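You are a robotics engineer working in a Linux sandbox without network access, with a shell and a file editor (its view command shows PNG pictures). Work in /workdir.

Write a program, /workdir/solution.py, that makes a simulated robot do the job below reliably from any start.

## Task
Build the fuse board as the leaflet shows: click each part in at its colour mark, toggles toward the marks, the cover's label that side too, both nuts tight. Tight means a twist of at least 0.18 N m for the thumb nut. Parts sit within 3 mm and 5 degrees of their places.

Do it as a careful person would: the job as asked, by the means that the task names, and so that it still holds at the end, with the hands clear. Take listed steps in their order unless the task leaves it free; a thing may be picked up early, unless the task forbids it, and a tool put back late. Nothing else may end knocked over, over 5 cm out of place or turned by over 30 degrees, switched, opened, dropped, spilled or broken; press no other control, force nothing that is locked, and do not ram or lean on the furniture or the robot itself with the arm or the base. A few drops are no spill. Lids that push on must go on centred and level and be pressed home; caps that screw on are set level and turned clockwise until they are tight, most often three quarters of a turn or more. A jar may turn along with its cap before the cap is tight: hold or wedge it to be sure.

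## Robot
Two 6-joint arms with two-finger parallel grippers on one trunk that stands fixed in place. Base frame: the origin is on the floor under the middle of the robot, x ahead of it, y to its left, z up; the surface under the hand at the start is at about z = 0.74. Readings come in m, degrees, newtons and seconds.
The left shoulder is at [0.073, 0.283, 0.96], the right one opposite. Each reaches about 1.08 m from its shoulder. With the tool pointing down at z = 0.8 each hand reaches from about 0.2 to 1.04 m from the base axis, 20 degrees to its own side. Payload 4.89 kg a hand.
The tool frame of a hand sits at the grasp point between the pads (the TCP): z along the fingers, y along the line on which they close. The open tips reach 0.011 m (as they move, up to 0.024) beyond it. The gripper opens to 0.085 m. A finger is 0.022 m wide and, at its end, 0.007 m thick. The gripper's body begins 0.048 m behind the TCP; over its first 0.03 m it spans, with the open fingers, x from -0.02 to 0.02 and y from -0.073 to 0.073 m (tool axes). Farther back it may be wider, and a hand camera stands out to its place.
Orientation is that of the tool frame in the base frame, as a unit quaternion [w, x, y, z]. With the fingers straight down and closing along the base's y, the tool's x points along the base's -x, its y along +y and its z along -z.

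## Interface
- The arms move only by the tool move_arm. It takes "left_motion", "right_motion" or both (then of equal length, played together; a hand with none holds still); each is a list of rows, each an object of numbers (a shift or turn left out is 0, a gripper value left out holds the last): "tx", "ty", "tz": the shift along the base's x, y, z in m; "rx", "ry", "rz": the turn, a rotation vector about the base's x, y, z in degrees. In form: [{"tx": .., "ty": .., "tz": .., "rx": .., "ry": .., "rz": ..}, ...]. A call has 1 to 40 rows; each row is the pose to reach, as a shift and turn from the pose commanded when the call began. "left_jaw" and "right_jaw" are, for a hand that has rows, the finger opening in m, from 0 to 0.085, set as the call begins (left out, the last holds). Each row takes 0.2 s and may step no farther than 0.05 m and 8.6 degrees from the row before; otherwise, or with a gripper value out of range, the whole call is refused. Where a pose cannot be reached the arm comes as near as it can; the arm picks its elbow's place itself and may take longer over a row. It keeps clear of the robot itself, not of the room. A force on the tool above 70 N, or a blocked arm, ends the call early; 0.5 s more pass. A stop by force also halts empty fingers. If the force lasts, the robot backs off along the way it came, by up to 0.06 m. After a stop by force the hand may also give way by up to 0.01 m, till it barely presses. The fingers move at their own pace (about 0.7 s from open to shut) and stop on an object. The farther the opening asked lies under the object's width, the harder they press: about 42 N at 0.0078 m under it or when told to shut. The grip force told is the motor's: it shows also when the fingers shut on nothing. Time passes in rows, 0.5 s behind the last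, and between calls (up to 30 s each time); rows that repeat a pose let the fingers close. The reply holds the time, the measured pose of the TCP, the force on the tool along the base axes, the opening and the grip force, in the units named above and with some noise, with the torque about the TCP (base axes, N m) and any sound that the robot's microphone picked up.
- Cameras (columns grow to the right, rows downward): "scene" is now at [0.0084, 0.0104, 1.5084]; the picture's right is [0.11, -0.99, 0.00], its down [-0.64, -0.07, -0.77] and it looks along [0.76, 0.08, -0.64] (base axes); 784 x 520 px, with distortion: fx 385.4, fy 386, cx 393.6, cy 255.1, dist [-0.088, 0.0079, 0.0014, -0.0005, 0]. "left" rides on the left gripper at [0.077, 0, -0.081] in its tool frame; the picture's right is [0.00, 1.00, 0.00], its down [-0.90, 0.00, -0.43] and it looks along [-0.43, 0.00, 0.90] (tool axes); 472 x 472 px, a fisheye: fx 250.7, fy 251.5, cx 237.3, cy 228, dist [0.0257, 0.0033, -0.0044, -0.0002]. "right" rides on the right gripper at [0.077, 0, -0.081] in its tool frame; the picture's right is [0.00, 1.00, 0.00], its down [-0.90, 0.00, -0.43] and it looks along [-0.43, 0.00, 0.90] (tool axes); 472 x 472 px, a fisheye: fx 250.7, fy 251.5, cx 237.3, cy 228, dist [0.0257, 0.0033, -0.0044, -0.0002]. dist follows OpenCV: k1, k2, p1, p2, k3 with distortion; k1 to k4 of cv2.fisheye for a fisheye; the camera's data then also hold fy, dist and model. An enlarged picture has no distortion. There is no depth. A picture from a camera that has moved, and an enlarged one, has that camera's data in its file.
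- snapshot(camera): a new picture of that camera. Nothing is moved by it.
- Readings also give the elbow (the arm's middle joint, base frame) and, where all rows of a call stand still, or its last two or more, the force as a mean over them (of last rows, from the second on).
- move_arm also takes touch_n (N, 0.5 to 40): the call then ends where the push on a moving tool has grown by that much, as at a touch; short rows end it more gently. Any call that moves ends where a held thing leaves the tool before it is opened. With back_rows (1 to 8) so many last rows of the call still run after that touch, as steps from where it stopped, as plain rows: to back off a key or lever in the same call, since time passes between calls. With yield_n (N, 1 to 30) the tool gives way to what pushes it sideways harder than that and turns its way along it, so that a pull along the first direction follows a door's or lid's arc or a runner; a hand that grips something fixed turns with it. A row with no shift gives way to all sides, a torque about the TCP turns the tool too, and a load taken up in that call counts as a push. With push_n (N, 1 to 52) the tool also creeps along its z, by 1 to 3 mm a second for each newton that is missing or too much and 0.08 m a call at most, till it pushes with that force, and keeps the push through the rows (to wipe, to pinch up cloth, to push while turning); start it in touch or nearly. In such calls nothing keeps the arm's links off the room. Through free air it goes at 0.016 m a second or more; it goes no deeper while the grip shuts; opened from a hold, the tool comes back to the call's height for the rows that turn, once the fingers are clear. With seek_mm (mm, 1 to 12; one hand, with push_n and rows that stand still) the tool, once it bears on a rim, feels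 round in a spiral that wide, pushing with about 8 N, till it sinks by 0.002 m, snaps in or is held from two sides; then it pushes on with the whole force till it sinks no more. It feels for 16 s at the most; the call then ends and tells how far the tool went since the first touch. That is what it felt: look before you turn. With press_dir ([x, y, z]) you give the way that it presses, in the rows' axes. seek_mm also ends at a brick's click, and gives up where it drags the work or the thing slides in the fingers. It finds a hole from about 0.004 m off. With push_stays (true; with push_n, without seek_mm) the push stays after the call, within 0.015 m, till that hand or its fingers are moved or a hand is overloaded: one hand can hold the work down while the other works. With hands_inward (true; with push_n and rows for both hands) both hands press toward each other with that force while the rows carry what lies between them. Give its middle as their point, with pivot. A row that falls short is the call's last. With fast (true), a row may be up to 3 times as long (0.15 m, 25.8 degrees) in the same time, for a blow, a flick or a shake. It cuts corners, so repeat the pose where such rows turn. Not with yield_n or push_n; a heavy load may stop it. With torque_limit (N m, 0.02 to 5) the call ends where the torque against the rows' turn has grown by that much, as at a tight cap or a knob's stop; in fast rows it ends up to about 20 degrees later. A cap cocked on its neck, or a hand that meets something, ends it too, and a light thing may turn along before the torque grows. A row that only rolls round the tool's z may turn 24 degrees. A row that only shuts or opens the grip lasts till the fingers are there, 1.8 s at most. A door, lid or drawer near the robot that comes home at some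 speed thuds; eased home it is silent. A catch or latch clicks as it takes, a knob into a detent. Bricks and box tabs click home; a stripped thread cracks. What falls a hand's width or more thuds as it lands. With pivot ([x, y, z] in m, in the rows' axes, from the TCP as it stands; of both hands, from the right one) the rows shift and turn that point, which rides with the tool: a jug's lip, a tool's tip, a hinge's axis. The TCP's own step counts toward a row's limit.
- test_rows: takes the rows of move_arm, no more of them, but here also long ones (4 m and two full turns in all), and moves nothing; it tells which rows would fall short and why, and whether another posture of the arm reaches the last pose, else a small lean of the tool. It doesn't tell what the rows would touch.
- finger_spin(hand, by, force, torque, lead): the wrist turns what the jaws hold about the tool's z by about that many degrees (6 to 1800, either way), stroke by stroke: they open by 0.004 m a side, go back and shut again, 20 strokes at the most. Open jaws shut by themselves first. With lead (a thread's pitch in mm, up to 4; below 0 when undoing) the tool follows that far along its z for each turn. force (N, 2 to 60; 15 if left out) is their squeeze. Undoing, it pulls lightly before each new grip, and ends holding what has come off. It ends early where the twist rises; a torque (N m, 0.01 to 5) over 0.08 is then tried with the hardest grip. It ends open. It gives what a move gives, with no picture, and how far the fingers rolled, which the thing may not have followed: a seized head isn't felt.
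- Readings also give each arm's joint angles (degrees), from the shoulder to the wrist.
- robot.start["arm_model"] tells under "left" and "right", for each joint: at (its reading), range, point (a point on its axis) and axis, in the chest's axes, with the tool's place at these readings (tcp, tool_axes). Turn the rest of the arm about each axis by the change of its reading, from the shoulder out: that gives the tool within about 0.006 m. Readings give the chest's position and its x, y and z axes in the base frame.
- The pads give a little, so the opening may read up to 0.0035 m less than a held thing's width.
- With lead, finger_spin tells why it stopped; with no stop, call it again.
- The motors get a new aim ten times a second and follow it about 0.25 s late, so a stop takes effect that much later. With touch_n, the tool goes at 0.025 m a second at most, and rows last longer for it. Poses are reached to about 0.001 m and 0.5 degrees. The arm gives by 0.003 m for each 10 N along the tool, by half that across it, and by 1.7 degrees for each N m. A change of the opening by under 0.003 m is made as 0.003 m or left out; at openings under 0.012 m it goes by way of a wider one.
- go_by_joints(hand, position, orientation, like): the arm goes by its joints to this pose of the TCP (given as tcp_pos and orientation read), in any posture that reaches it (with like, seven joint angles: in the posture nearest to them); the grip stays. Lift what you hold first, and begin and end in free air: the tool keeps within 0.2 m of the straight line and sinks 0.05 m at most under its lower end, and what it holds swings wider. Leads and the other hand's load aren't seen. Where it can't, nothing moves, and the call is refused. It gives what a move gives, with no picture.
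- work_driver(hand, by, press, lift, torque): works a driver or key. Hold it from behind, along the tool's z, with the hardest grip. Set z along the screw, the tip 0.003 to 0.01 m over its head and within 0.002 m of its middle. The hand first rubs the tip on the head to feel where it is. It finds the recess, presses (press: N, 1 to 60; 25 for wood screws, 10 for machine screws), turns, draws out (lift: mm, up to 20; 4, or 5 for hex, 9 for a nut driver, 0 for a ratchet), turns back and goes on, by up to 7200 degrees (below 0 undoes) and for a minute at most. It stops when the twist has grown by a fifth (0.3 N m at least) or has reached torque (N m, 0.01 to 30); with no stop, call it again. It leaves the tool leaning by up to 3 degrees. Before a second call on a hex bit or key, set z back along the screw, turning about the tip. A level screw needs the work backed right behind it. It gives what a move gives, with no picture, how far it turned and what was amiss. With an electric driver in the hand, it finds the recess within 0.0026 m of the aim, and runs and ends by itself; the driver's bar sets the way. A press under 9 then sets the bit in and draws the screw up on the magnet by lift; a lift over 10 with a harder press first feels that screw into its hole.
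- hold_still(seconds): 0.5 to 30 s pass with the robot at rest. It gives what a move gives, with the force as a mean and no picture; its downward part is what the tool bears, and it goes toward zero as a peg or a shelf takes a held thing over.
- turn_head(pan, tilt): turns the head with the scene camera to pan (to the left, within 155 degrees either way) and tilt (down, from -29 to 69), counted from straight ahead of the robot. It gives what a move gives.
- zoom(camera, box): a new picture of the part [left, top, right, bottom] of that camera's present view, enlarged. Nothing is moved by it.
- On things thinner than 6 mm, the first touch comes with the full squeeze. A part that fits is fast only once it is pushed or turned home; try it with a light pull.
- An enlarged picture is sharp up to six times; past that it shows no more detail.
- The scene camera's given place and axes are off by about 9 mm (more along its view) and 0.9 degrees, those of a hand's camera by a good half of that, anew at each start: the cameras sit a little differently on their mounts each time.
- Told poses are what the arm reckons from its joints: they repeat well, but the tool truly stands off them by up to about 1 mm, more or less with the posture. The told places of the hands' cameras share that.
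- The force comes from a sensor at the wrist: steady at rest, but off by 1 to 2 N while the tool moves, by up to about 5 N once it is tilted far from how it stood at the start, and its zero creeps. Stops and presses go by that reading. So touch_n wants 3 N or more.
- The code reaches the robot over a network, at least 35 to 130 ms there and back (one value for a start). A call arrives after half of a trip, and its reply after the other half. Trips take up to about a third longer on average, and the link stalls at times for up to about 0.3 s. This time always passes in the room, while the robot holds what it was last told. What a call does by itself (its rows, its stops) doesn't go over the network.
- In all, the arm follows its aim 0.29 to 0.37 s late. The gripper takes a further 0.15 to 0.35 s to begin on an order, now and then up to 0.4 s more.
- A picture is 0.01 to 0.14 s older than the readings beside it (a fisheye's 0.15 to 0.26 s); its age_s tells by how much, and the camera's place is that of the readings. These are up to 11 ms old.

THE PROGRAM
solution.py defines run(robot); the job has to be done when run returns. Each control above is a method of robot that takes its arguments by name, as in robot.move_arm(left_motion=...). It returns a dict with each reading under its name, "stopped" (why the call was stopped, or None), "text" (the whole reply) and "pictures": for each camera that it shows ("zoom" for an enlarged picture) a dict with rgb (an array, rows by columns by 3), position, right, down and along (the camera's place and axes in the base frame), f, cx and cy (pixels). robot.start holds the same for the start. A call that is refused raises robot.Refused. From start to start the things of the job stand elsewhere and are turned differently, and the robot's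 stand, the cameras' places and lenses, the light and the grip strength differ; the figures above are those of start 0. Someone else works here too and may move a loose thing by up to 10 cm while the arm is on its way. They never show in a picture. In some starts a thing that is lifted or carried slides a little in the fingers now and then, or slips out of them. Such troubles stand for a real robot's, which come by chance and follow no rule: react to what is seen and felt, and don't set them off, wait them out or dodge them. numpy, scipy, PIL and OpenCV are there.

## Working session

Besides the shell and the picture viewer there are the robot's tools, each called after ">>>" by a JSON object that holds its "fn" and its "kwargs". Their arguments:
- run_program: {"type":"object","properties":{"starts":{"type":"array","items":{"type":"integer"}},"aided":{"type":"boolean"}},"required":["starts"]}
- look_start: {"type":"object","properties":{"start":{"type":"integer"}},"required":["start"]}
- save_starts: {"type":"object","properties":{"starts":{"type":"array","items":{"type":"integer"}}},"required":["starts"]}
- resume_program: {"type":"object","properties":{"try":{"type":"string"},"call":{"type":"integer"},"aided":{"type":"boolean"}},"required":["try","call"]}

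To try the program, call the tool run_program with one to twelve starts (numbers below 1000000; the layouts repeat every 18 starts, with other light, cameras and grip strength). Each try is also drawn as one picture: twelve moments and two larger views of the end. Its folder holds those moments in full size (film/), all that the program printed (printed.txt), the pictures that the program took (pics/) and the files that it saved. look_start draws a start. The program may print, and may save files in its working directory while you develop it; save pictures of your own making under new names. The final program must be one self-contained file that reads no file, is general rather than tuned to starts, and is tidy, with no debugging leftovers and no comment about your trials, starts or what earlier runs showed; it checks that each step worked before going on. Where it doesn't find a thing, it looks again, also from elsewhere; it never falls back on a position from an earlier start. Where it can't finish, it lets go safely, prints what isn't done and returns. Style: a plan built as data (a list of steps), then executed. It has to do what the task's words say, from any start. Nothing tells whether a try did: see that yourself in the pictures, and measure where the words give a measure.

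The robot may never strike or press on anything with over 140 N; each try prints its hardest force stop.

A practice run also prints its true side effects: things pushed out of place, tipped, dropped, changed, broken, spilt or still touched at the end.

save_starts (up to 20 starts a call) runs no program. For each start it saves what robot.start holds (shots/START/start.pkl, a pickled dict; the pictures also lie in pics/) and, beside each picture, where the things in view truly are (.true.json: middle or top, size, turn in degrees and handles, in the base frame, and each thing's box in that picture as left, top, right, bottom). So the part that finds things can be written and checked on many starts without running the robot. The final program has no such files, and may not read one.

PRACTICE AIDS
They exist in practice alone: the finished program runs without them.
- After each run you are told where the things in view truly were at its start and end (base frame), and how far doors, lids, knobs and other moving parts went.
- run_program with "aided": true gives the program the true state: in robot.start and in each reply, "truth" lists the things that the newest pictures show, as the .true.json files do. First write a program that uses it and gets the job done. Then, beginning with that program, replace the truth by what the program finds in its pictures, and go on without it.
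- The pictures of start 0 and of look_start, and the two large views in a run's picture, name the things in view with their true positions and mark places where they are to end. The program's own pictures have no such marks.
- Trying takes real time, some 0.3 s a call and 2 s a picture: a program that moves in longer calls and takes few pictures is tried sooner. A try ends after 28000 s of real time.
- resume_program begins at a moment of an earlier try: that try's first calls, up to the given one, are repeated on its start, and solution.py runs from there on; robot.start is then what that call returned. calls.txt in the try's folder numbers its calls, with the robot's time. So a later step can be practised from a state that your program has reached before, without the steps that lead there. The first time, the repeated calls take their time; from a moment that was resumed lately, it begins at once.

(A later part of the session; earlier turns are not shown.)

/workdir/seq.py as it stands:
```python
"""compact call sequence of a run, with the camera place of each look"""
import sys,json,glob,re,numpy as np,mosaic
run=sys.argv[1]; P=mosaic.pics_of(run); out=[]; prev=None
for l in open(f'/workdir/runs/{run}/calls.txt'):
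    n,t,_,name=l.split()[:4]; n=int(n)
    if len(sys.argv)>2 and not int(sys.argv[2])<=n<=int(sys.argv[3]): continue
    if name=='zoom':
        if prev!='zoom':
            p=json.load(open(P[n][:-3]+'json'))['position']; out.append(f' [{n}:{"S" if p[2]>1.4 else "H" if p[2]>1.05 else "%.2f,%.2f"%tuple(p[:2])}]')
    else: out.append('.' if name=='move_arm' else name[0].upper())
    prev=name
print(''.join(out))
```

```bash
cd /workdir && cmp solution.py sol_027.py && echo same && python3 seq.py 028_start232 620 1250 | cut -c1-2600; cat src/40_arm.py
```

```text
same
 [620:0.67,0.17]. [623:0.67,0.17]........ [635:0.67,0.17]. [640:0.47,0.30].. [643:H].. [651:H]. [658:H].. [666:H]. [673:H]. [680:S]. [687:H]. [694:0.41,0.22]. [696:0.38,0.15]. [698:0.38,-0.03]. [700:0.40,0.05].. [703:0.64,0.36]. [705:0.46,0.36]. [707:0.55,0.21]. [709:0.53,0.28].. [712:H]. [719:0.77,-0.11]. [721:0.59,-0.11]. [723:0.68,0.05]. [725:0.67,-0.06]. [727:0.72,-0.46]. [729:0.78,-0.48]. [731:0.76,-0.48]. [733:0.79,-0.51]. [735:H].. [743:0.74,0.14]. [745:0.55,0.14]. [747:0.65,-0.02]. [749:H].. [752:0.80,0.16]. [754:0.62,0.16]. [756:0.71,0.01]. [758:H]. [760:H]. [767:H]. [774:0.74,0.24]. [776:0.55,0.33]. [778:0.55,0.24].. [781:H]. [783:S]. [790:0.43,-0.57]. [792:0.32,-0.54]. [794:0.32,-0.39]. [796:0.47,-0.42].. [799:0.41,0.71]. [801:0.32,0.56]. [803:0.51,0.56]..... [809:H].. [817:H]. [824:H].. [832:H]. [839:H]. [846:S]. [853:H]. [860:0.41,0.22]. [862:0.38,0.15]. [864:0.38,-0.03]. [866:0.40,0.05].. [869:0.64,0.36]. [871:0.45,0.44]. [873:0.46,0.36].. [876:0.53,0.28].. [879:H]. [886:0.76,-0.11]. [888:0.58,-0.11]. [890:0.67,0.05]. [892:0.66,-0.06]. [894:0.72,-0.46]. [896:0.79,-0.48]. [898:0.77,-0.48]. [900:0.80,-0.51]. [902:H].. [910:0.74,0.14]. [912:0.55,0.14]. [914:0.65,-0.02]. [916:H].. [919:0.86,0.06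]. [921:0.68,0.06]. [923:0.77,-0.09]. [925:0.76,0.02]. [927:H]. [934:H]. [941:0.74,0.23]. [943:0.55,0.32]. [945:0.55,0.23].. [948:H]. [950:S]. [957:0.43,-0.57]. [959:0.32,-0.54]. [961:0.32,-0.39]. [963:0.47,-0.42].. [966:0.41,0.71]. [968:0.32,0.56]. [970:0.51,0.56]..... [976:H].. [984:H]. [991:H].. [999:H]. [1006:H]. [1013:S]. [1020:H]. [1027:0.41,0.22]. [1029:0.38,0.15]. [1031:0.38,-0.03]. [1033:0.40,0.05].. [1036:0.64,0.36]. [1038:0.45,0.44]. [1040:0.46,0.36].. [1043:0.53,0.28].. [1046:H]. [1053:0.77,-0.11]. [1055:0.58,-0.11]. [1057:0.67,0.05]. [1059:0.67,-0.06].. [1062:0.80,-0.24]. [1064:0.80,-0.16]. [1066:0.80,-0.03]. [1068:0.88,-0.09]. [1070:H].. [1078:0.74,0.14]. [1080:0.55,0.14]. [1082:0.65,-0.02]. [1084:H].. [1087:0.86,0.09]. [1089:0.68,0.19]. [1091:0.68,0.09].. [1094:0.76,0.04]. [1096:H]. [1103:0.80,0.19]. [1105:0.62,0.28]. [1107:0.62,0.19].. [1110:H]. [1112:H]. [1119:0.74,0.23]. [1121:0.55,0.33]. [1123:0.56,0.23].. [1126:H]. [1128:S]. [1135:0.43,-0.57]. [1137:0.32,-0.54]. [1139:0.32,-0.38]. [1141:0.47,-0.42].. [1144:0.41,0.72]. [1146:0.32,0.56]. [1148:0.51,0.56]..... [1154:H].. [1162:H]. [1169:H].. [1177:H]. [1184:H]. [1191:S]. [1198:H]. [1205:0.41,0.22]. [1207:0.38,0.15]. [1209:0.38,-0.03]. [1211:0.40,0.05].. [1214:0.64,0.36]. [1216:0.45,0.44]. [1218:0.46,0.36].. [1221:0.53,0.28].. [1224:H]. [1231:0.78,-0.11]. [1233:0.60,-0.11]. [1235:0.69,0.0


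# ---------------------------------------------------------------- the arms

DOWN = pose(axes=np.diag([-1.0, 1.0, -1.0]))
HAND_CAMERA = pose((0.077, 0, -0.081), np.array([(0, 1, 0), (-0.9024, 0, -0.4308), (-0.4308, 0, 0.9024)]).T)
WIDEST = 0.085


def tip_reach(opening):
    """How far the finger tips reach beyond the TCP: the fingers swing on links."""
    return np.sqrt(0.05715 ** 2 - (opening / 2 - 0.005) ** 2) - 0.0328


@functools.lru_cache(256)
def gripper_boxes(opening):
    """The gripper in its tool frame; the first two boxes are the pads."""
    g, tip = opening / 2 / MM, tip_reach(opening) / MM
    finger = [(11, g, g + 7, tip - 37.5, tip), (7, g + 7, g + 13.5, tip - 37.5, tip - 6),
              (15, g, g + 31, tip - 60, tip - 37.5), (19.5, g / 2, g + 12, -84, tip - 55),
              (14, g + 12, max(g + 33, 66), -93, tip - 55)]
    spans = [(-x, x, s * y0, s * y1, z0, z1) for x, y0, y1, z0, z1 in finger for s in (-1, 1)]
    return Boxes.from_mm(spans + [(-20, 20, -42, 42, -100, -48), (-38, 38, -38, 38, -190, -100),
                                  (-53, -28, -19, 19, -118, -81), (35, 97, -17, 17, -125, -75)])


class Arm:
    """Kinematics of one arm, elbow up. Joints: pan, shoulder, elbow and the three of the wrist."""

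    def __init__(self, model, chest):
        point, axis = np.array(model["point"]), np.array(model["axis"])
        self.side = np.sign(axis[0][2])
        self.base = point[0] + chest
        self.upper, self.fore = (np.linalg.norm(np.cross(point[b] - point[a], axis[1])) for a, b in ((1, 3), (3, 4)))
        self.aside = (point[5] - point[0]) @ axis[1]
        self.wrist = abs((point[6] - point[5]) @ axis[5])
        self.tool = abs((np.array(model["tcp"]) - point[5]) @ axis[6])
        self.limits = np.delete(np.array(model["range"]), 2, 0) + (2, -2)
        self.limits[0, 1] = 58          # short of the trunk,
        self.limits[2, 0] = 14          # of a straight elbow,
        self.limits[4] = 25, 147        # and of the wrist's dead point and housing

    def _frames(self, q):
        pan = shift(*self.base) @ turn(Z, self.side * q[0])
        upper = pan @ turn(Y, q[1])
        fore = upper @ shift(z=self.upper) @ turn(Y, q[2])
        wrist = fore @ shift(z=self.fore) @ turn(Y, -q[3])
        tool = (wrist @ shift(self.wrist, self.aside) @ turn(X, -self.side * (q[4] - 90))
                @ turn(Z, -self.side * q[5]) @ DOWN @ shift(z=self.tool))
        return upper, fore, wrist, tool

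    def tool_pose(self, q):
        return self._frames(q)[3]

    def solve(self, T, offsets):
        """For the tool at T, shifted by each offset: the joint angles, and the degrees left to their nearest limit."""
        x, y, z = (T[:3, 3] + offsets - self.tool * T[:3, 2] - self.base).T
        radius = np.hypot(x, y)
        pan = np.arctan2(y, x) - np.arcsin(self.aside / np.maximum(radius, abs(self.aside)))
        c, s, axes = np.cos(pan), np.sin(pan), (T @ DOWN)[:3, :3]
        across = np.outer(axes[1], c) - np.outer(axes[0], s)
        pitch = np.arctan2(axes[0, 2] * c + axes[1, 2] * s, axes[2, 2])
        lean, roll = np.arcsin(np.clip(-across[2], -1, 1)), np.arctan2(across[0], across[1])
        out, up = x * c + y * s - self.wrist * np.cos(pitch), z + self.wrist * np.sin(pitch)
        cosine = np.clip((out ** 2 + up ** 2 - self.upper ** 2 - self.fore ** 2) / (2 * self.upper * self.fore), -1, 1)
        elbow = np.arccos(cosine)
        shoulder = np.arctan2(out, up) - np.arctan2(self.fore * np.sin(elbow), self.upper + self.fore * cosine)
        q = np.degrees([self.side * pan, shoulder, elbow, shoulder + elbow - pitch,
                        np.pi / 2 - self.side * lean, -self.side * roll]).T
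        slack = np.minimum(q - self.limits[:, 0], self.limits[:, 1] - q).min(1)
        return q, np.where(radius > abs(self.aside) + 0.1, slack, -1)

    def joints(self, T):
        """The joint angles that put the tool at T, or None."""
        q, slack = self.solve(T, np.zeros((1, 3)))
        return q[0] if slack[0] > 0 else None

    def links(self, q):
        """Boxes round the arm's links, from the wrist inward."""
        upper, fore, wrist, tool = self._frames(q)
        s, aside = self.side, self.aside / MM
        return Boxes.join([
            Boxes.from_mm([(-40, 40, -40, 40, -self.tool / MM - 58, -190)]).at(tool),
            Boxes.from_mm([(-58, self.wrist / MM, aside - 40, aside + 40, -40, 40),
                           (-42, 42, -50 * s, aside, -42, 42)]).at(wrist),
            Boxes.from_mm([(-45, 45, -38 * s, 52 * s, 0, self.fore / MM)]).at(fore),
            Boxes.from_mm([(-60, 60, 0, 210 * s, -60, self.upper / MM + 60)]).at(upper)])
```

View /workdir/runs/028_start232/film.png

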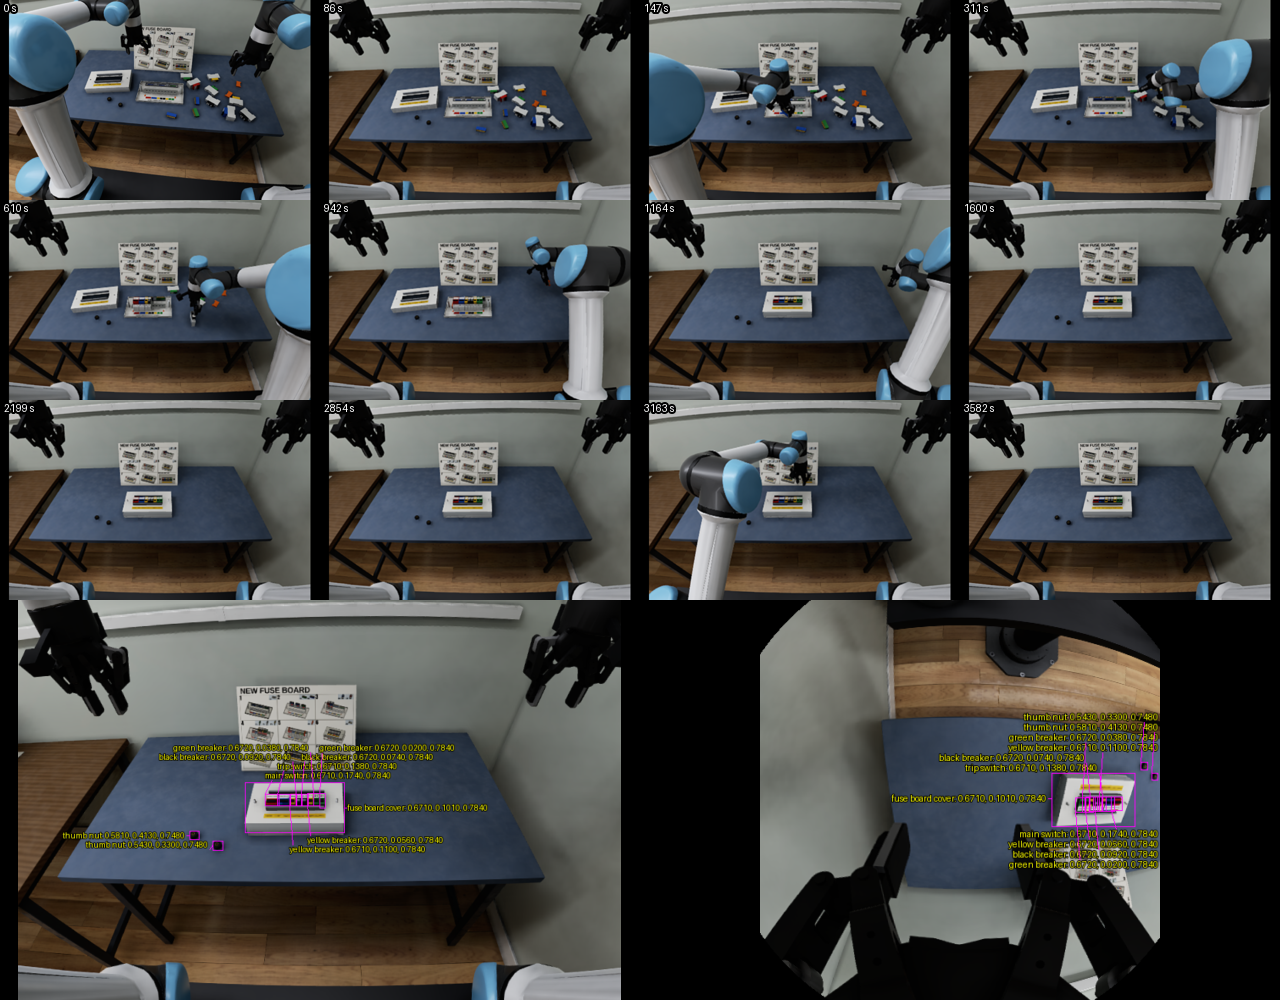

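```bash
cd /workdir && ls && wc -l solution.py && ls src && ls runs 2>/dev/null | tail -20; cat pk.py
```

```text
__pycache__
build.py
core.py
core_old23.py
dbg.py
dev.py
ed.py
fits.py
m1.pkl
m1.py
m2.py
m3.py
m4.py
m5.py
m6.py
m7.py
meas.py
mosaic.py
pics
pk.py
runs
sec.sh
seq.py
sheet.py
shots
slips.py
sol_018.py
sol_022.py
sol_024.py
sol_027.py
sol_batch.py
sol_log.py
sol_seat.py
solution.py
src
src_013
src_015
src_016
src_018
src_022
src_024
src_027
start0
sum.sh
t1.py
t10.py
t11.py
t12.py
t13.py
t14.py
t15.py
t16.py
t17.py
t18.py
t19.py
t2.py
t20.py
t21.py
t22.py
t23.py
t24.py
t25.py
t26.py
t27.py
t28.py
t29.py
t3.py
t30.py
t31.py
t32.py
t33.py
t34.py
t35.py
t36.py
t37.py
t38.py
t39.py
t4.py
t40.py
t5.py
t6.py
t7.py
t8.py
t9.py
v
xlib.py
2151 solution.py
10_geom.py
20_shape.py
25_parts.py
30_vision.py
40_arm.py
45_rig.py
50_survey.py
55_askew.py
60_grips.py
70_bench.py
80_job.py
024_start199
024_start200
024_start201
024_start202
024_start203
025_start198
025_start202
026_start202
027_start204
027_start205
027_start207
027_start208
027_start211
027_start216
028_start213
028_start215
028_start221
028_start224
028_start227
028_start232
import sys,cv2,numpy as np,mosaic
ims=[]
for a in sys.argv[1:]:
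    run,ns=a.split(':'); P=mosaic.pics_of(run)
    for n in map(int,ns.split(',')):
        im=cv2.imread(P[n]); s=min(400/im.shape[1],400/im.shape[0]); im=cv2.resize(im,None,fx=s,fy=s)
        c=np.zeros((400,400,3),np.uint8); c[:im.shape[0],:im.shape[1]]=im; cv2.putText(c,f'{run[-3:]} #{n}',(5,20),0,.6,(0,255,255),2); ims.append(c)
while len(ims)%4: ims.append(np.zeros_like(ims[0]))
cv2.imwrite('v/a.png',np.vstack([np.hstack(ims[i:i+4]) for i in range(0,len(ims),4)]))
```

```bash
cd /workdir && sed -n 1,420p solution.py
```

```text
"""Builds the fuse board.

The three cameras are calibrated on the board, and the parts are found by fitting their shapes to the
pictures. Then the steps of PLAN are carried out: a part is picked up, stood upright on the table and
gripped anew if need be, measured in the fingers, fastened at its seat and inspected there.
"""
import copy
import functools
import itertools
from collections import namedtuple

import cv2
import numpy as np
from scipy.ndimage import gaussian_filter
from scipy.optimize import least_squares
from scipy.spatial.transform import Rotation

MM = 0.001
X, Y, Z = np.eye(3)
HANDS = ("right", "left")


class Setback(Exception):
    """A move did not work out; the step is begun again from a fresh look."""


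class GiveUp(Exception):
    """The job cannot be carried on."""


# ---------------------------------------------------------------- poses (4 x 4 matrices, metres)

def pose(position=(0, 0, 0), axes=None):
    T = np.eye(4)
    T[:3, 3] = position
    if axes is not None:
        T[:3, :3] = axes
    return T


def shift(x=0.0, y=0.0, z=0.0):
    return pose((x, y, z))


def turn(axis, degrees):
    return pose(axes=cv2.Rodrigues(np.radians(degrees) * np.asarray(axis, float))[0])


def twist(v):
    """The pose for a shift v[:3] and a rotation vector v[3:]."""
    return pose(v[:3], cv2.Rodrigues(np.array(v[3:], float))[0])


def inv(T):
    return pose(-T[:3, 3] @ T[:3, :3], T[:3, :3].T)


def apply(T, points):
    return np.asarray(points) @ T[:3, :3].T + T[:3, 3]


def rotvec(T):
    return Rotation.from_matrix(T[:3, :3]).as_rotvec()


def apart(A, B):
    """Distance (m) and angle (degrees) between two poses."""
    return np.linalg.norm(A[:3, 3] - B[:3, 3]), np.degrees(np.linalg.norm(rotvec(inv(A) @ B)))


def between(A, B, share):
    """The pose that share of the straight way from A to B."""
    axes = twist(np.r_[0, 0, 0, share * rotvec(B @ inv(A))])[:3, :3] @ A[:3, :3]
    return pose(A[:3, 3] + share * (B[:3, 3] - A[:3, 3]), axes)


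def raised(T, height):
    return shift(z=height) @ T


def heading(v):
    return np.degrees(np.arctan2(v[1], v[0]))


def unit(v):
    return v / np.maximum(np.linalg.norm(v, axis=-1, keepdims=True), 1e-12)


def dots(a, b):
    return np.einsum("...i,...i->...", a, b)


# ---------------------------------------------------------------- sets of boxes

class Boxes:
    """Boxes by their centres (n, 3), axes (n, 3, 3) and half sizes (n, 3)."""

    def __init__(self, centre, axes, half):
        self.centre, self.axes, self.half = centre, axes, half

    @staticmethod
    def from_mm(spans):
        """From rows of x0, x1, y0, y1, z0, z1 in millimetres."""
        s = np.array([row[:6] for row in spans], float).reshape(-1, 3, 2) * MM
        return Boxes(s.mean(2), np.tile(np.eye(3), (len(s), 1, 1)), abs(s[..., 1] - s[..., 0]) / 2)

    @staticmethod
    def join(sets):
        sets = [Boxes.from_mm([])] + list(sets)
        return Boxes(*(np.concatenate([getattr(s, k) for s in sets]) for k in ("centre", "axes", "half")))

    def __len__(self):
        return len(self.centre)

    def __getitem__(self, which):
        return Boxes(self.centre[which], self.axes[which], self.half[which])

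    def at(self, T):
        return Boxes(apply(T, self.centre), T[:3, :3] @ self.axes, self.half)

    def grown(self, by):
        return Boxes(self.centre, self.axes, self.half + by)

    def corners(self):
        signs = np.array(list(itertools.product((-1, 1), repeat=3)))
        return (self.centre[:, None] + (signs * self.half[:, None]) @ self.axes.transpose(0, 2, 1)).reshape(-1, 3)

    def lowest(self):
        return (self.centre[:, 2] - dots(abs(self.axes[:, 2]), self.half)).min()

    def distances(self, points):
        """(boxes, points): how far each point lies outside each box."""
        local = (points[None] - self.centre[:, None]) @ self.axes
        return np.linalg.norm(np.maximum(abs(local) - self.half[:, None], 0), axis=2)

    def entries(self, eye, rays):
        """(boxes, rays): at which multiple of each ray from the eye it enters each box, or inf."""
        start = np.einsum("nij,ni->nj", self.axes, eye - self.centre)[:, :, None]
        rate = 1 / (self.axes.transpose(0, 2, 1) @ rays.T + 1e-15)
        middle, reach = -start * rate, self.half[:, :, None] * abs(rate)
        near, far = (middle - reach).max(1), (middle + reach).min(1)
        return np.where((near < far) & (near > 0), near, np.inf)

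    def nearest(self, eye, rays):
        """At which multiple each ray from the eye first meets a box, or inf."""
        nearest = np.full(len(rays), np.inf)
        if len(rays):
            ahead, toward = unit(rays.mean(0)), self.centre - eye
            spread = np.arccos(np.clip((unit(rays) @ ahead).min(), -1, 1))
            size = np.linalg.norm(self.half, axis=1) / np.linalg.norm(toward, axis=1)
            near = (size >= 1) | (np.arccos(np.clip(unit(toward) @ ahead, -1, 1)) < spread + np.arcsin(np.minimum(size, 1)))
            for k in range(0, len(rays), 4000):
                nearest[k:k + 4000] = self[near].entries(eye, rays[k:k + 4000]).min(0, initial=np.inf)
        return nearest

    def gaps(self, other, offsets=np.zeros((1, 3)), sweep=np.zeros(3), most=0.01):
        """For each offset of this set, swept along a vector: how far it stays from the other set.

        This is a lower bound (by separating axes), and at most `most`.
        """
        centre, offsets = self.centre + offsets.mean(0) + sweep / 2, offsets - offsets.mean(0)
        slack = most + np.linalg.norm(offsets, axis=1).max()
        j, i = np.nonzero(other.distances(centre) < np.linalg.norm(self.half, axis=1) + np.linalg.norm(sweep) / 2 + slack)
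        a, b = self.axes[i].transpose(0, 2, 1), other.axes[j].transpose(0, 2, 1)
        ways = np.concatenate([a, b, np.cross(a[:, :, None], b[:, None]).reshape(-1, 9, 3)], 1)
        ways = unit(np.concatenate([ways, np.cross(ways[:, :6], unit(sweep))], 1) + 1e-9 * Z)
        reach = (dots(abs(ways @ self.axes[i]), self.half[i, None]) + abs(ways @ sweep) / 2
                 + dots(abs(ways @ other.axes[j]), other.half[j, None]))
        along = dots(ways, (centre[i] - other.centre[j])[:, None])
        near = (abs(along) - reach).max(1) < slack
        gaps = abs(along[near, :, None] + ways[near] @ offsets.T) - reach[near, :, None]
        return gaps.max(1).min(0, initial=most)

    def clears(self, other, sweep=np.zeros(3)):
        return self.gaps(other, sweep=sweep, most=MM)[0] > 0

    def hull(self):
        """One box, along the frame's axes, round them all."""
        low, high = self.corners().min(0), self.corners().max(0)
        return Boxes((low + high)[None] / 2, np.eye(3)[None], (high - low)[None] / 2)


# ---------------------------------------------------------------- shapes

COLOURS = TABLE, WHITE, BLACK, RED, ORANGE, YELLOW, GREEN, BLUE, GREY, HIDDEN, BRASS = range(11)

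# How well a colour that is seen (column) bears out the colour that is expected (row).
LIKENESS = np.full((len(COLOURS), len(COLOURS)), -0.6, np.float32)
LIKENESS[:, TABLE] = -1
LIKENESS[:, BLACK] = -0.1
LIKENESS[np.diag_indices(len(COLOURS))] = 1
LIKENESS[BLUE, BLACK] = 0.3
LIKENESS[GREY, [WHITE, BLACK]] = 0.7
LIKENESS[[WHITE, BLACK], GREY] = 0.7
LIKENESS[[RED, ORANGE, ORANGE, YELLOW], [ORANGE, RED, YELLOW, ORANGE]] = 0.1
LIKENESS[BRASS, [YELLOW, ORANGE, WHITE, GREY, BLACK]] = 1, 1, 0.5, 0.4, 0.3
LIKENESS[:, HIDDEN] = 0

# Points along the edges of a shape. `faces` holds the normals of the two faces that meet there and
# `depths` how far these faces reach. At a `flat` edge the colour changes on the first face, and the
# second normal points away from `colour`.
Edges = namedtuple("Edges", "point way faces depths flat colour rounding")


class Shape:
    """A thing made of coloured boxes, with rectangles and circles on its level faces (all in mm).

    boxes: x0, x1, y0, y1, z0, z1, colour; prints: x0, x1, y0, y1, z, colour;
    circles: x, y, z, radius, facing (+1 up, -1 down), height of the round side (0 for a print), colour.
    Of the boxes, only the first `sharp` have edges that are worth looking for.
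    """

    def __init__(self, boxes, prints=(), circles=(), sharp=None, rounding=0.6, spacing=2.5):
        self.solid = Boxes.from_mm(boxes)
        films = [(*p[:4], p[4], p[4] + 0.05, p[5]) for p in prints]
        self.painted = Boxes.from_mm(list(boxes) + films)
        self.colours = np.array([b[6] for b in list(boxes) + films])
        self.spacing = spacing * MM
        self.hull = self.solid.hull()
        self.middle = self.hull.centre[0]
        self.radius = np.linalg.norm(self.solid.corners() - self.middle, axis=1).max()
        rows = [row for k in range(len(boxes))[:sharp] for row in self._box_edges(k)]
        rows += [row for p in prints for row in self._print_edges(*p)]
        rows += [row for c in circles for row in self._circle_edges(*c)]
        self.edges = Edges(*(np.array(column) for column in zip(*rows)), np.full(len(rows), rounding * MM))

    def holding(self, other, T):
        """This shape with another fixed to it at T."""
        both, e, axes = copy.copy(self), other.edges, T[:3, :3].T
        moved = e._replace(point=apply(T, e.point), way=e.way @ axes, faces=e.faces @ axes)
        both.edges = Edges(*map(np.concatenate, zip(self.edges, moved)))
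        both.solid, both.painted = Boxes.join([self.solid, other.solid.at(T)]), Boxes.join([self.painted, other.painted.at(T)])
        both.colours, both.hull = np.r_[self.colours, other.colours], both.solid.hull()
        return both

    def _along(self, half):
        count = int(np.clip(round(2 * half / self.spacing), 2, 24))
        return (2 * (np.arange(count) + 0.5) / count - 1) * (half - min(0.8 * MM, 0.3 * half))

    def _colour_at(self, point):
        inside = np.nonzero(self.solid.distances(point[None])[:, 0] == 0)[0]
        return self.colours[inside[0]] if len(inside) else None

    def _box_edges(self, k):
        centre, half, colour = self.solid.centre[k], self.solid.half[k], self.colours[k]
        for a, b, c in ((0, 1, 2), (1, 2, 0), (2, 0, 1)):
            for sign_b, sign_c in itertools.product((-1, 1), repeat=2):
                way, n, m = np.eye(3)[a], sign_b * np.eye(3)[b], sign_c * np.eye(3)[c]
                for t in self._along(half[a]):
                    point = centre + t * way + half[b] * n + half[c] * m
                    over_n, over_m = (self._colour_at(point + 0.3 * MM * d) for d in (n - m, m - n))
                    if over_n is None and over_m is None:
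                        yield point, way, (n, m), (2 * half[c], 2 * half[b]), False, colour
                    elif over_n is None and over_m != colour:
                        yield point, way, (n, m), (2 * half[c], 0), True, colour
                    elif over_m is None and over_n != colour:
                        yield point, way, (m, n), (2 * half[b], 0), True, colour

    def _print_edges(self, x0, x1, y0, y1, z, colour):
        centre, half = np.array([x0 + x1, y0 + y1, 2 * z]) * MM / 2, np.array([x1 - x0, y1 - y0]) * MM / 2
        for (a, b), sign in itertools.product(((0, 1), (1, 0)), (-1, 1)):
            way, out = np.eye(3)[a], sign * np.eye(3)[b]
            for t in self._along(half[a]):
                yield centre + t * way + half[b] * out, way, (Z, out), (2 * half[b], 0), True, colour

    @staticmethod
    def _circle_edges(x, y, z, radius, facing, side, colour):
        for angle in np.linspace(0, 2 * np.pi, 24, endpoint=False):
            out = np.array([np.cos(angle), np.sin(angle), 0])
            yield ((np.array([x, y, z]) + radius * out) * MM, np.cross(Z, out), (facing * Z, out),
                   (radius * MM, side * MM), side == 0, colour)

    def skin(self, count, rng):
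        """Points strewn over the surface, their normals and colours, and the area that each stands for."""
        half = self.painted.half
        areas = 8 * half.prod(1)[:, None] / half
        box, axis = np.divmod(rng.choice(areas.size, 8 * count, p=areas.ravel() / areas.sum()), 3)
        normals = np.eye(3)[axis] * rng.choice((-1, 1), (len(box), 1))
        points = self.painted.centre[box] + half[box] * np.where(normals, normals, rng.uniform(-1, 1, normals.shape))
        bare = np.nonzero(self.painted.distances(points + 0.02 * MM * normals).min(0) > 0)[0]
        k = bare[:count]
        return points[k], normals[k], self.colours[box[k]], areas.sum() * len(bare) / len(box) / len(k)

    def colours_seen(self, T, eye, rays):
        """The colour that each ray from the eye meets on the thing at T (or -1), and at which multiple."""
        entries = self.painted.at(T).entries(eye, rays)
        return np.where(np.isfinite(entries.min(0)), self.colours[entries.argmin(0)], -1), entries.min(0)


# ---------------------------------------------------------------- the board and its parts
# Board frame: origin on the table under the rail's middle, x along the rail, the marks toward -y, z up.
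# A part's frame has its origin under its middle, and the board's axes once it is in place.

FLOOR, RAIL_TOP, NOTCH, POCKET_Y = 4, 14, 5, 63
STUD_X, POST_TOP, STUD_TOP, COVER_SEAT, COVER_TOP = 127, 55, 70, 14.3, 43
POCKET_MARKS = [(-76, BLUE), (0, BLUE), (76, GREEN)]
RAIL_MARKS = [(-72, 34, RED), (-36, 34, BLUE), (-9, 16, YELLOW), (9, 16, BLACK), (27, 16, BLACK),
              (45, 16, YELLOW), (63, 16, GREEN), (81, 16, GREEN)]
STOP_MARKS = (-95.2, 95.2)


def cylinder(x, radius, z0, z1, colour):
    return [(x - a * radius, x + a * radius, -b * radius, b * radius, z0, z1, colour)
            for a, b in ((0.96, 0.36), (0.36, 0.96), (0.73, 0.73))]


def board_shape():
    rim = [(-145, 145, y, y + 3, FLOOR, 13.7, WHITE) for y in (-85, 82)]
    rim += [(x, x + 3, -82, 82, FLOOR, 13.7, WHITE) for x in (-145, 142)]
    plate = [(-145, 145, -85, 85, 0, FLOOR, WHITE)]
    rail = [(-108, 108, -17.4, 17.4, FLOOR, RAIL_TOP, GREY)]
    holder = [(-110, 110, POCKET_Y + y, POCKET_Y + y + 4.4, FLOOR, 10.5, GREY) for y in (-12, 7.6)]
    holder += [(x0, x1, POCKET_Y - 7.6, POCKET_Y + 7.6, FLOOR, 10.5, GREY)
               for x0, x1 in ((-110, -104.6), (-47.4, -28.6), (28.6, 47.4), (104.6, 110))]
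    posts = [box for x in (-STUD_X, STUD_X)
             for box in cylinder(x, 7.3, FLOOR, POST_TOP, WHITE) + [(x - 3, x + 3, -3, 3, POST_TOP, STUD_TOP, WHITE)]]
    marks = [(x - w / 2, x + w / 2, -58, -44, FLOOR, colour) for x, w, colour in RAIL_MARKS]
    marks += [(x - 4, x + 4, -42, -28, FLOOR, ORANGE) for x in STOP_MARKS]
    marks += [(x - 20, x + 20, POCKET_Y - 5, POCKET_Y + 5, FLOOR, colour) for x, colour in POCKET_MARKS]
    slots = [(x - 6, x + 6, -2.6, 2.6, RAIL_TOP, GREY) for x in range(-90, 91, 20)]
    return Shape(rim + plate + rail + holder + posts, marks + slots, sharp=4, rounding=0.3, spacing=4)


def rail_part(width, length, height, colour):
    w, n = width / 2, length / 2
    return [(-w, w, -n, n, NOTCH, height, colour),
            (-w, w, -n, -17.9, 0, NOTCH, colour), (-w, w, 17.9, n, 0, NOTCH, colour)]


def breaker_shape(width, colour):
    w = width / 2
    nose = (-w, w, -22.45, 22.45, 43.6, 62, colour)
    toggle = (3 - w, w - 3, -14.8, -7.2, 62, 69.7, GREY if colour == BLACK else BLACK)
    return Shape(rail_part(width, 80, 43.6, WHITE) + [nose, toggle], [(1 - w, w - 1, 4, 20, 62, WHITE)])


def bar_shape(colour):
    return Shape([(-28, 28, -7, 7, 0, 20, colour), (-25, 25, -4.5, 4.5, 20, 26.8, BRASS)], spacing=2)


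def cover_shape():
    plate = [(-145, 145, y0, y1, 0, COVER_TOP, WHITE) for y0, y1 in ((-85, -23), (23, 85))]
    plate += [(x0, x1, -23, 23, 0, COVER_TOP, WHITE) for x0, x1 in ((-145, -90.5), (90.5, 145))]
    ribs = [(-88, 88, y, y + 6.5, COVER_TOP, 58, GREY) for y in (-36.75, 30.25)]
    holes = [(x, 0, COVER_TOP, 4, 1, 0, BLACK) for x in (-STUD_X, STUD_X)]
    return Shape(plate + ribs, [(-92, 92, -66, -48, COVER_TOP, YELLOW)], holes, rounding=0.4, spacing=5)


def nut_shape():
    rims = [(0, 0, 16, 12.7, 1, 11, BLACK), (0, 0, 5, 12.7, -1, 11, BLACK), (0, 0, 0, 6.8, -1, 5, BLACK)]
    ring = [(0, 0, 16, 5, 1, 0, BRASS), (0, 0, 16, 3.3, 1, 0, BLACK)]
    body = cylinder(0, 13, 5, 16, BLACK) + cylinder(0, 7, 0, 5, BLACK) + cylinder(0, 5, 16, 16.05, BRASS)
    return Shape(body, circles=rims + ring, sharp=0, rounding=0.3)


BOARD = board_shape()


class Kind:
    """A kind of part: its shape, its telling colour, the ways it can lie (by what points up) and its grip zones.

    A zone is an axis and a box (mm) whose two faces across that axis can be gripped.
    `alike` are turns that leave the part the same; `nearly` means that half a turn is easily mistaken for none.
    """

    def __init__(self, name, shape, colour, ups, zones, alike=(0,), nearly=False):
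        self.name, self.shape, self.colour, self.zones = name, shape, colour, zones
        self.alike = [turn(Z, angle) for angle in alike]
        self.readings = [turn(Z, angle) for angle in ((0, 180) if nearly else (0,))]
        self.rests = [self._rest(np.array(up)) for up in ups]

    def _rest(self, up):
        T = turn(X, 90 - 90 * up[2]) if up[2] else turn(np.cross(up, Z), 90)
        return shift(*-apply(T, self.shape.middle)[:2], -self.shape.solid.at(T).lowest()) @ T


def breaker_kind(name, width, colour):
    w = width / 2
    zones = [(Y, (-w, w, -22.45, 22.45, 43.6, 62)), (X, (-w, w, -25, 25, NOTCH, 43.6)),
             (Z, (-w, w, -6, 17.9, NOTCH, 62)), (Y, (-w, w, -40, 40, 0, 43.6)),
             (Z, (-w, w, 22.45, 40, 0, 43.6)), (Z, (-w, w, -40, -22.45, 0, 43.6))]
    return Kind(name, breaker_shape(width, colour), colour, [Z, X, -X, Y, -Y], zones, nearly=True)


def bar_kind(name, colour):
    zones = [(X, (-28, 28, -7, 7, 0, 20)), (Y, (-20, 20, -7, 7, 0, 20)), (Z, (-20, 20, -4.5, 4.5, 0, 26.8))]
    return Kind(name, bar_shape(colour), colour, [Z, Y, X, -Z], zones, (0, 180))


def end_stop_kind():
    zones = [(Y, (-4.7, 4.7, -25, 25, 0, 30.9)), (X, (-4.7, 4.7, -20, 20, NOTCH, 30.9)),
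             (Z, (-4.7, 4.7, -17.9, 17.9, NOTCH, 30.9))]
    return Kind("end stop", Shape(rail_part(9.4, 50, 30.9, ORANGE), spacing=2), ORANGE, [Z, X, Y, -Z], zones, (0, 180))


MAIN_SWITCH = breaker_kind("main switch", 35.4, RED)
TRIP_SWITCH = breaker_kind("trip switch", 35.4, BLUE)
YELLOW_BREAKER = breaker_kind("yellow breaker", 17.4, YELLOW)
BLACK_BREAKER = breaker_kind("black breaker", 17.4, BLACK)
GREEN_BREAKER = breaker_kind("green breaker", 17.4, GREEN)
NEUTRAL_BAR = bar_kind("neutral bar", BLUE)
EARTH_BAR = bar_kind("earth bar", GREEN)
END_STOP = end_stop_kind()
COVER = Kind("cover", cover_shape(), YELLOW, [Z], [(Y, (-14, 14, -36.75, 36.75, COVER_TOP, 58))])
NUT = Kind("thumb nut", nut_shape(), BLACK, [Z, X, -Z], [(Y, (-4, 4, -12.5, 12.5, 3.5, 16))], range(0, 360, 30))
KINDS = [COVER, MAIN_SWITCH, TRIP_SWITCH, YELLOW_BREAKER, GREEN_BREAKER, BLACK_BREAKER, NEUTRAL_BAR, EARTH_BAR,
         END_STOP, NUT]


def in_place(kind, T, place, within=0.003):
    return any(np.less(apart(T @ alike, place), (within, 16 if kind is NUT else 5)).all() for alike in kind.alike)


# ---------------------------------------------------------------- pictures

NO_PICTURE = (255, 0, 255)          # fills what no picture shows


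def colour_labels(rgb):
    """One of COLOURS for each pixel of a picture that is scaled so that lit white is 1."""
```

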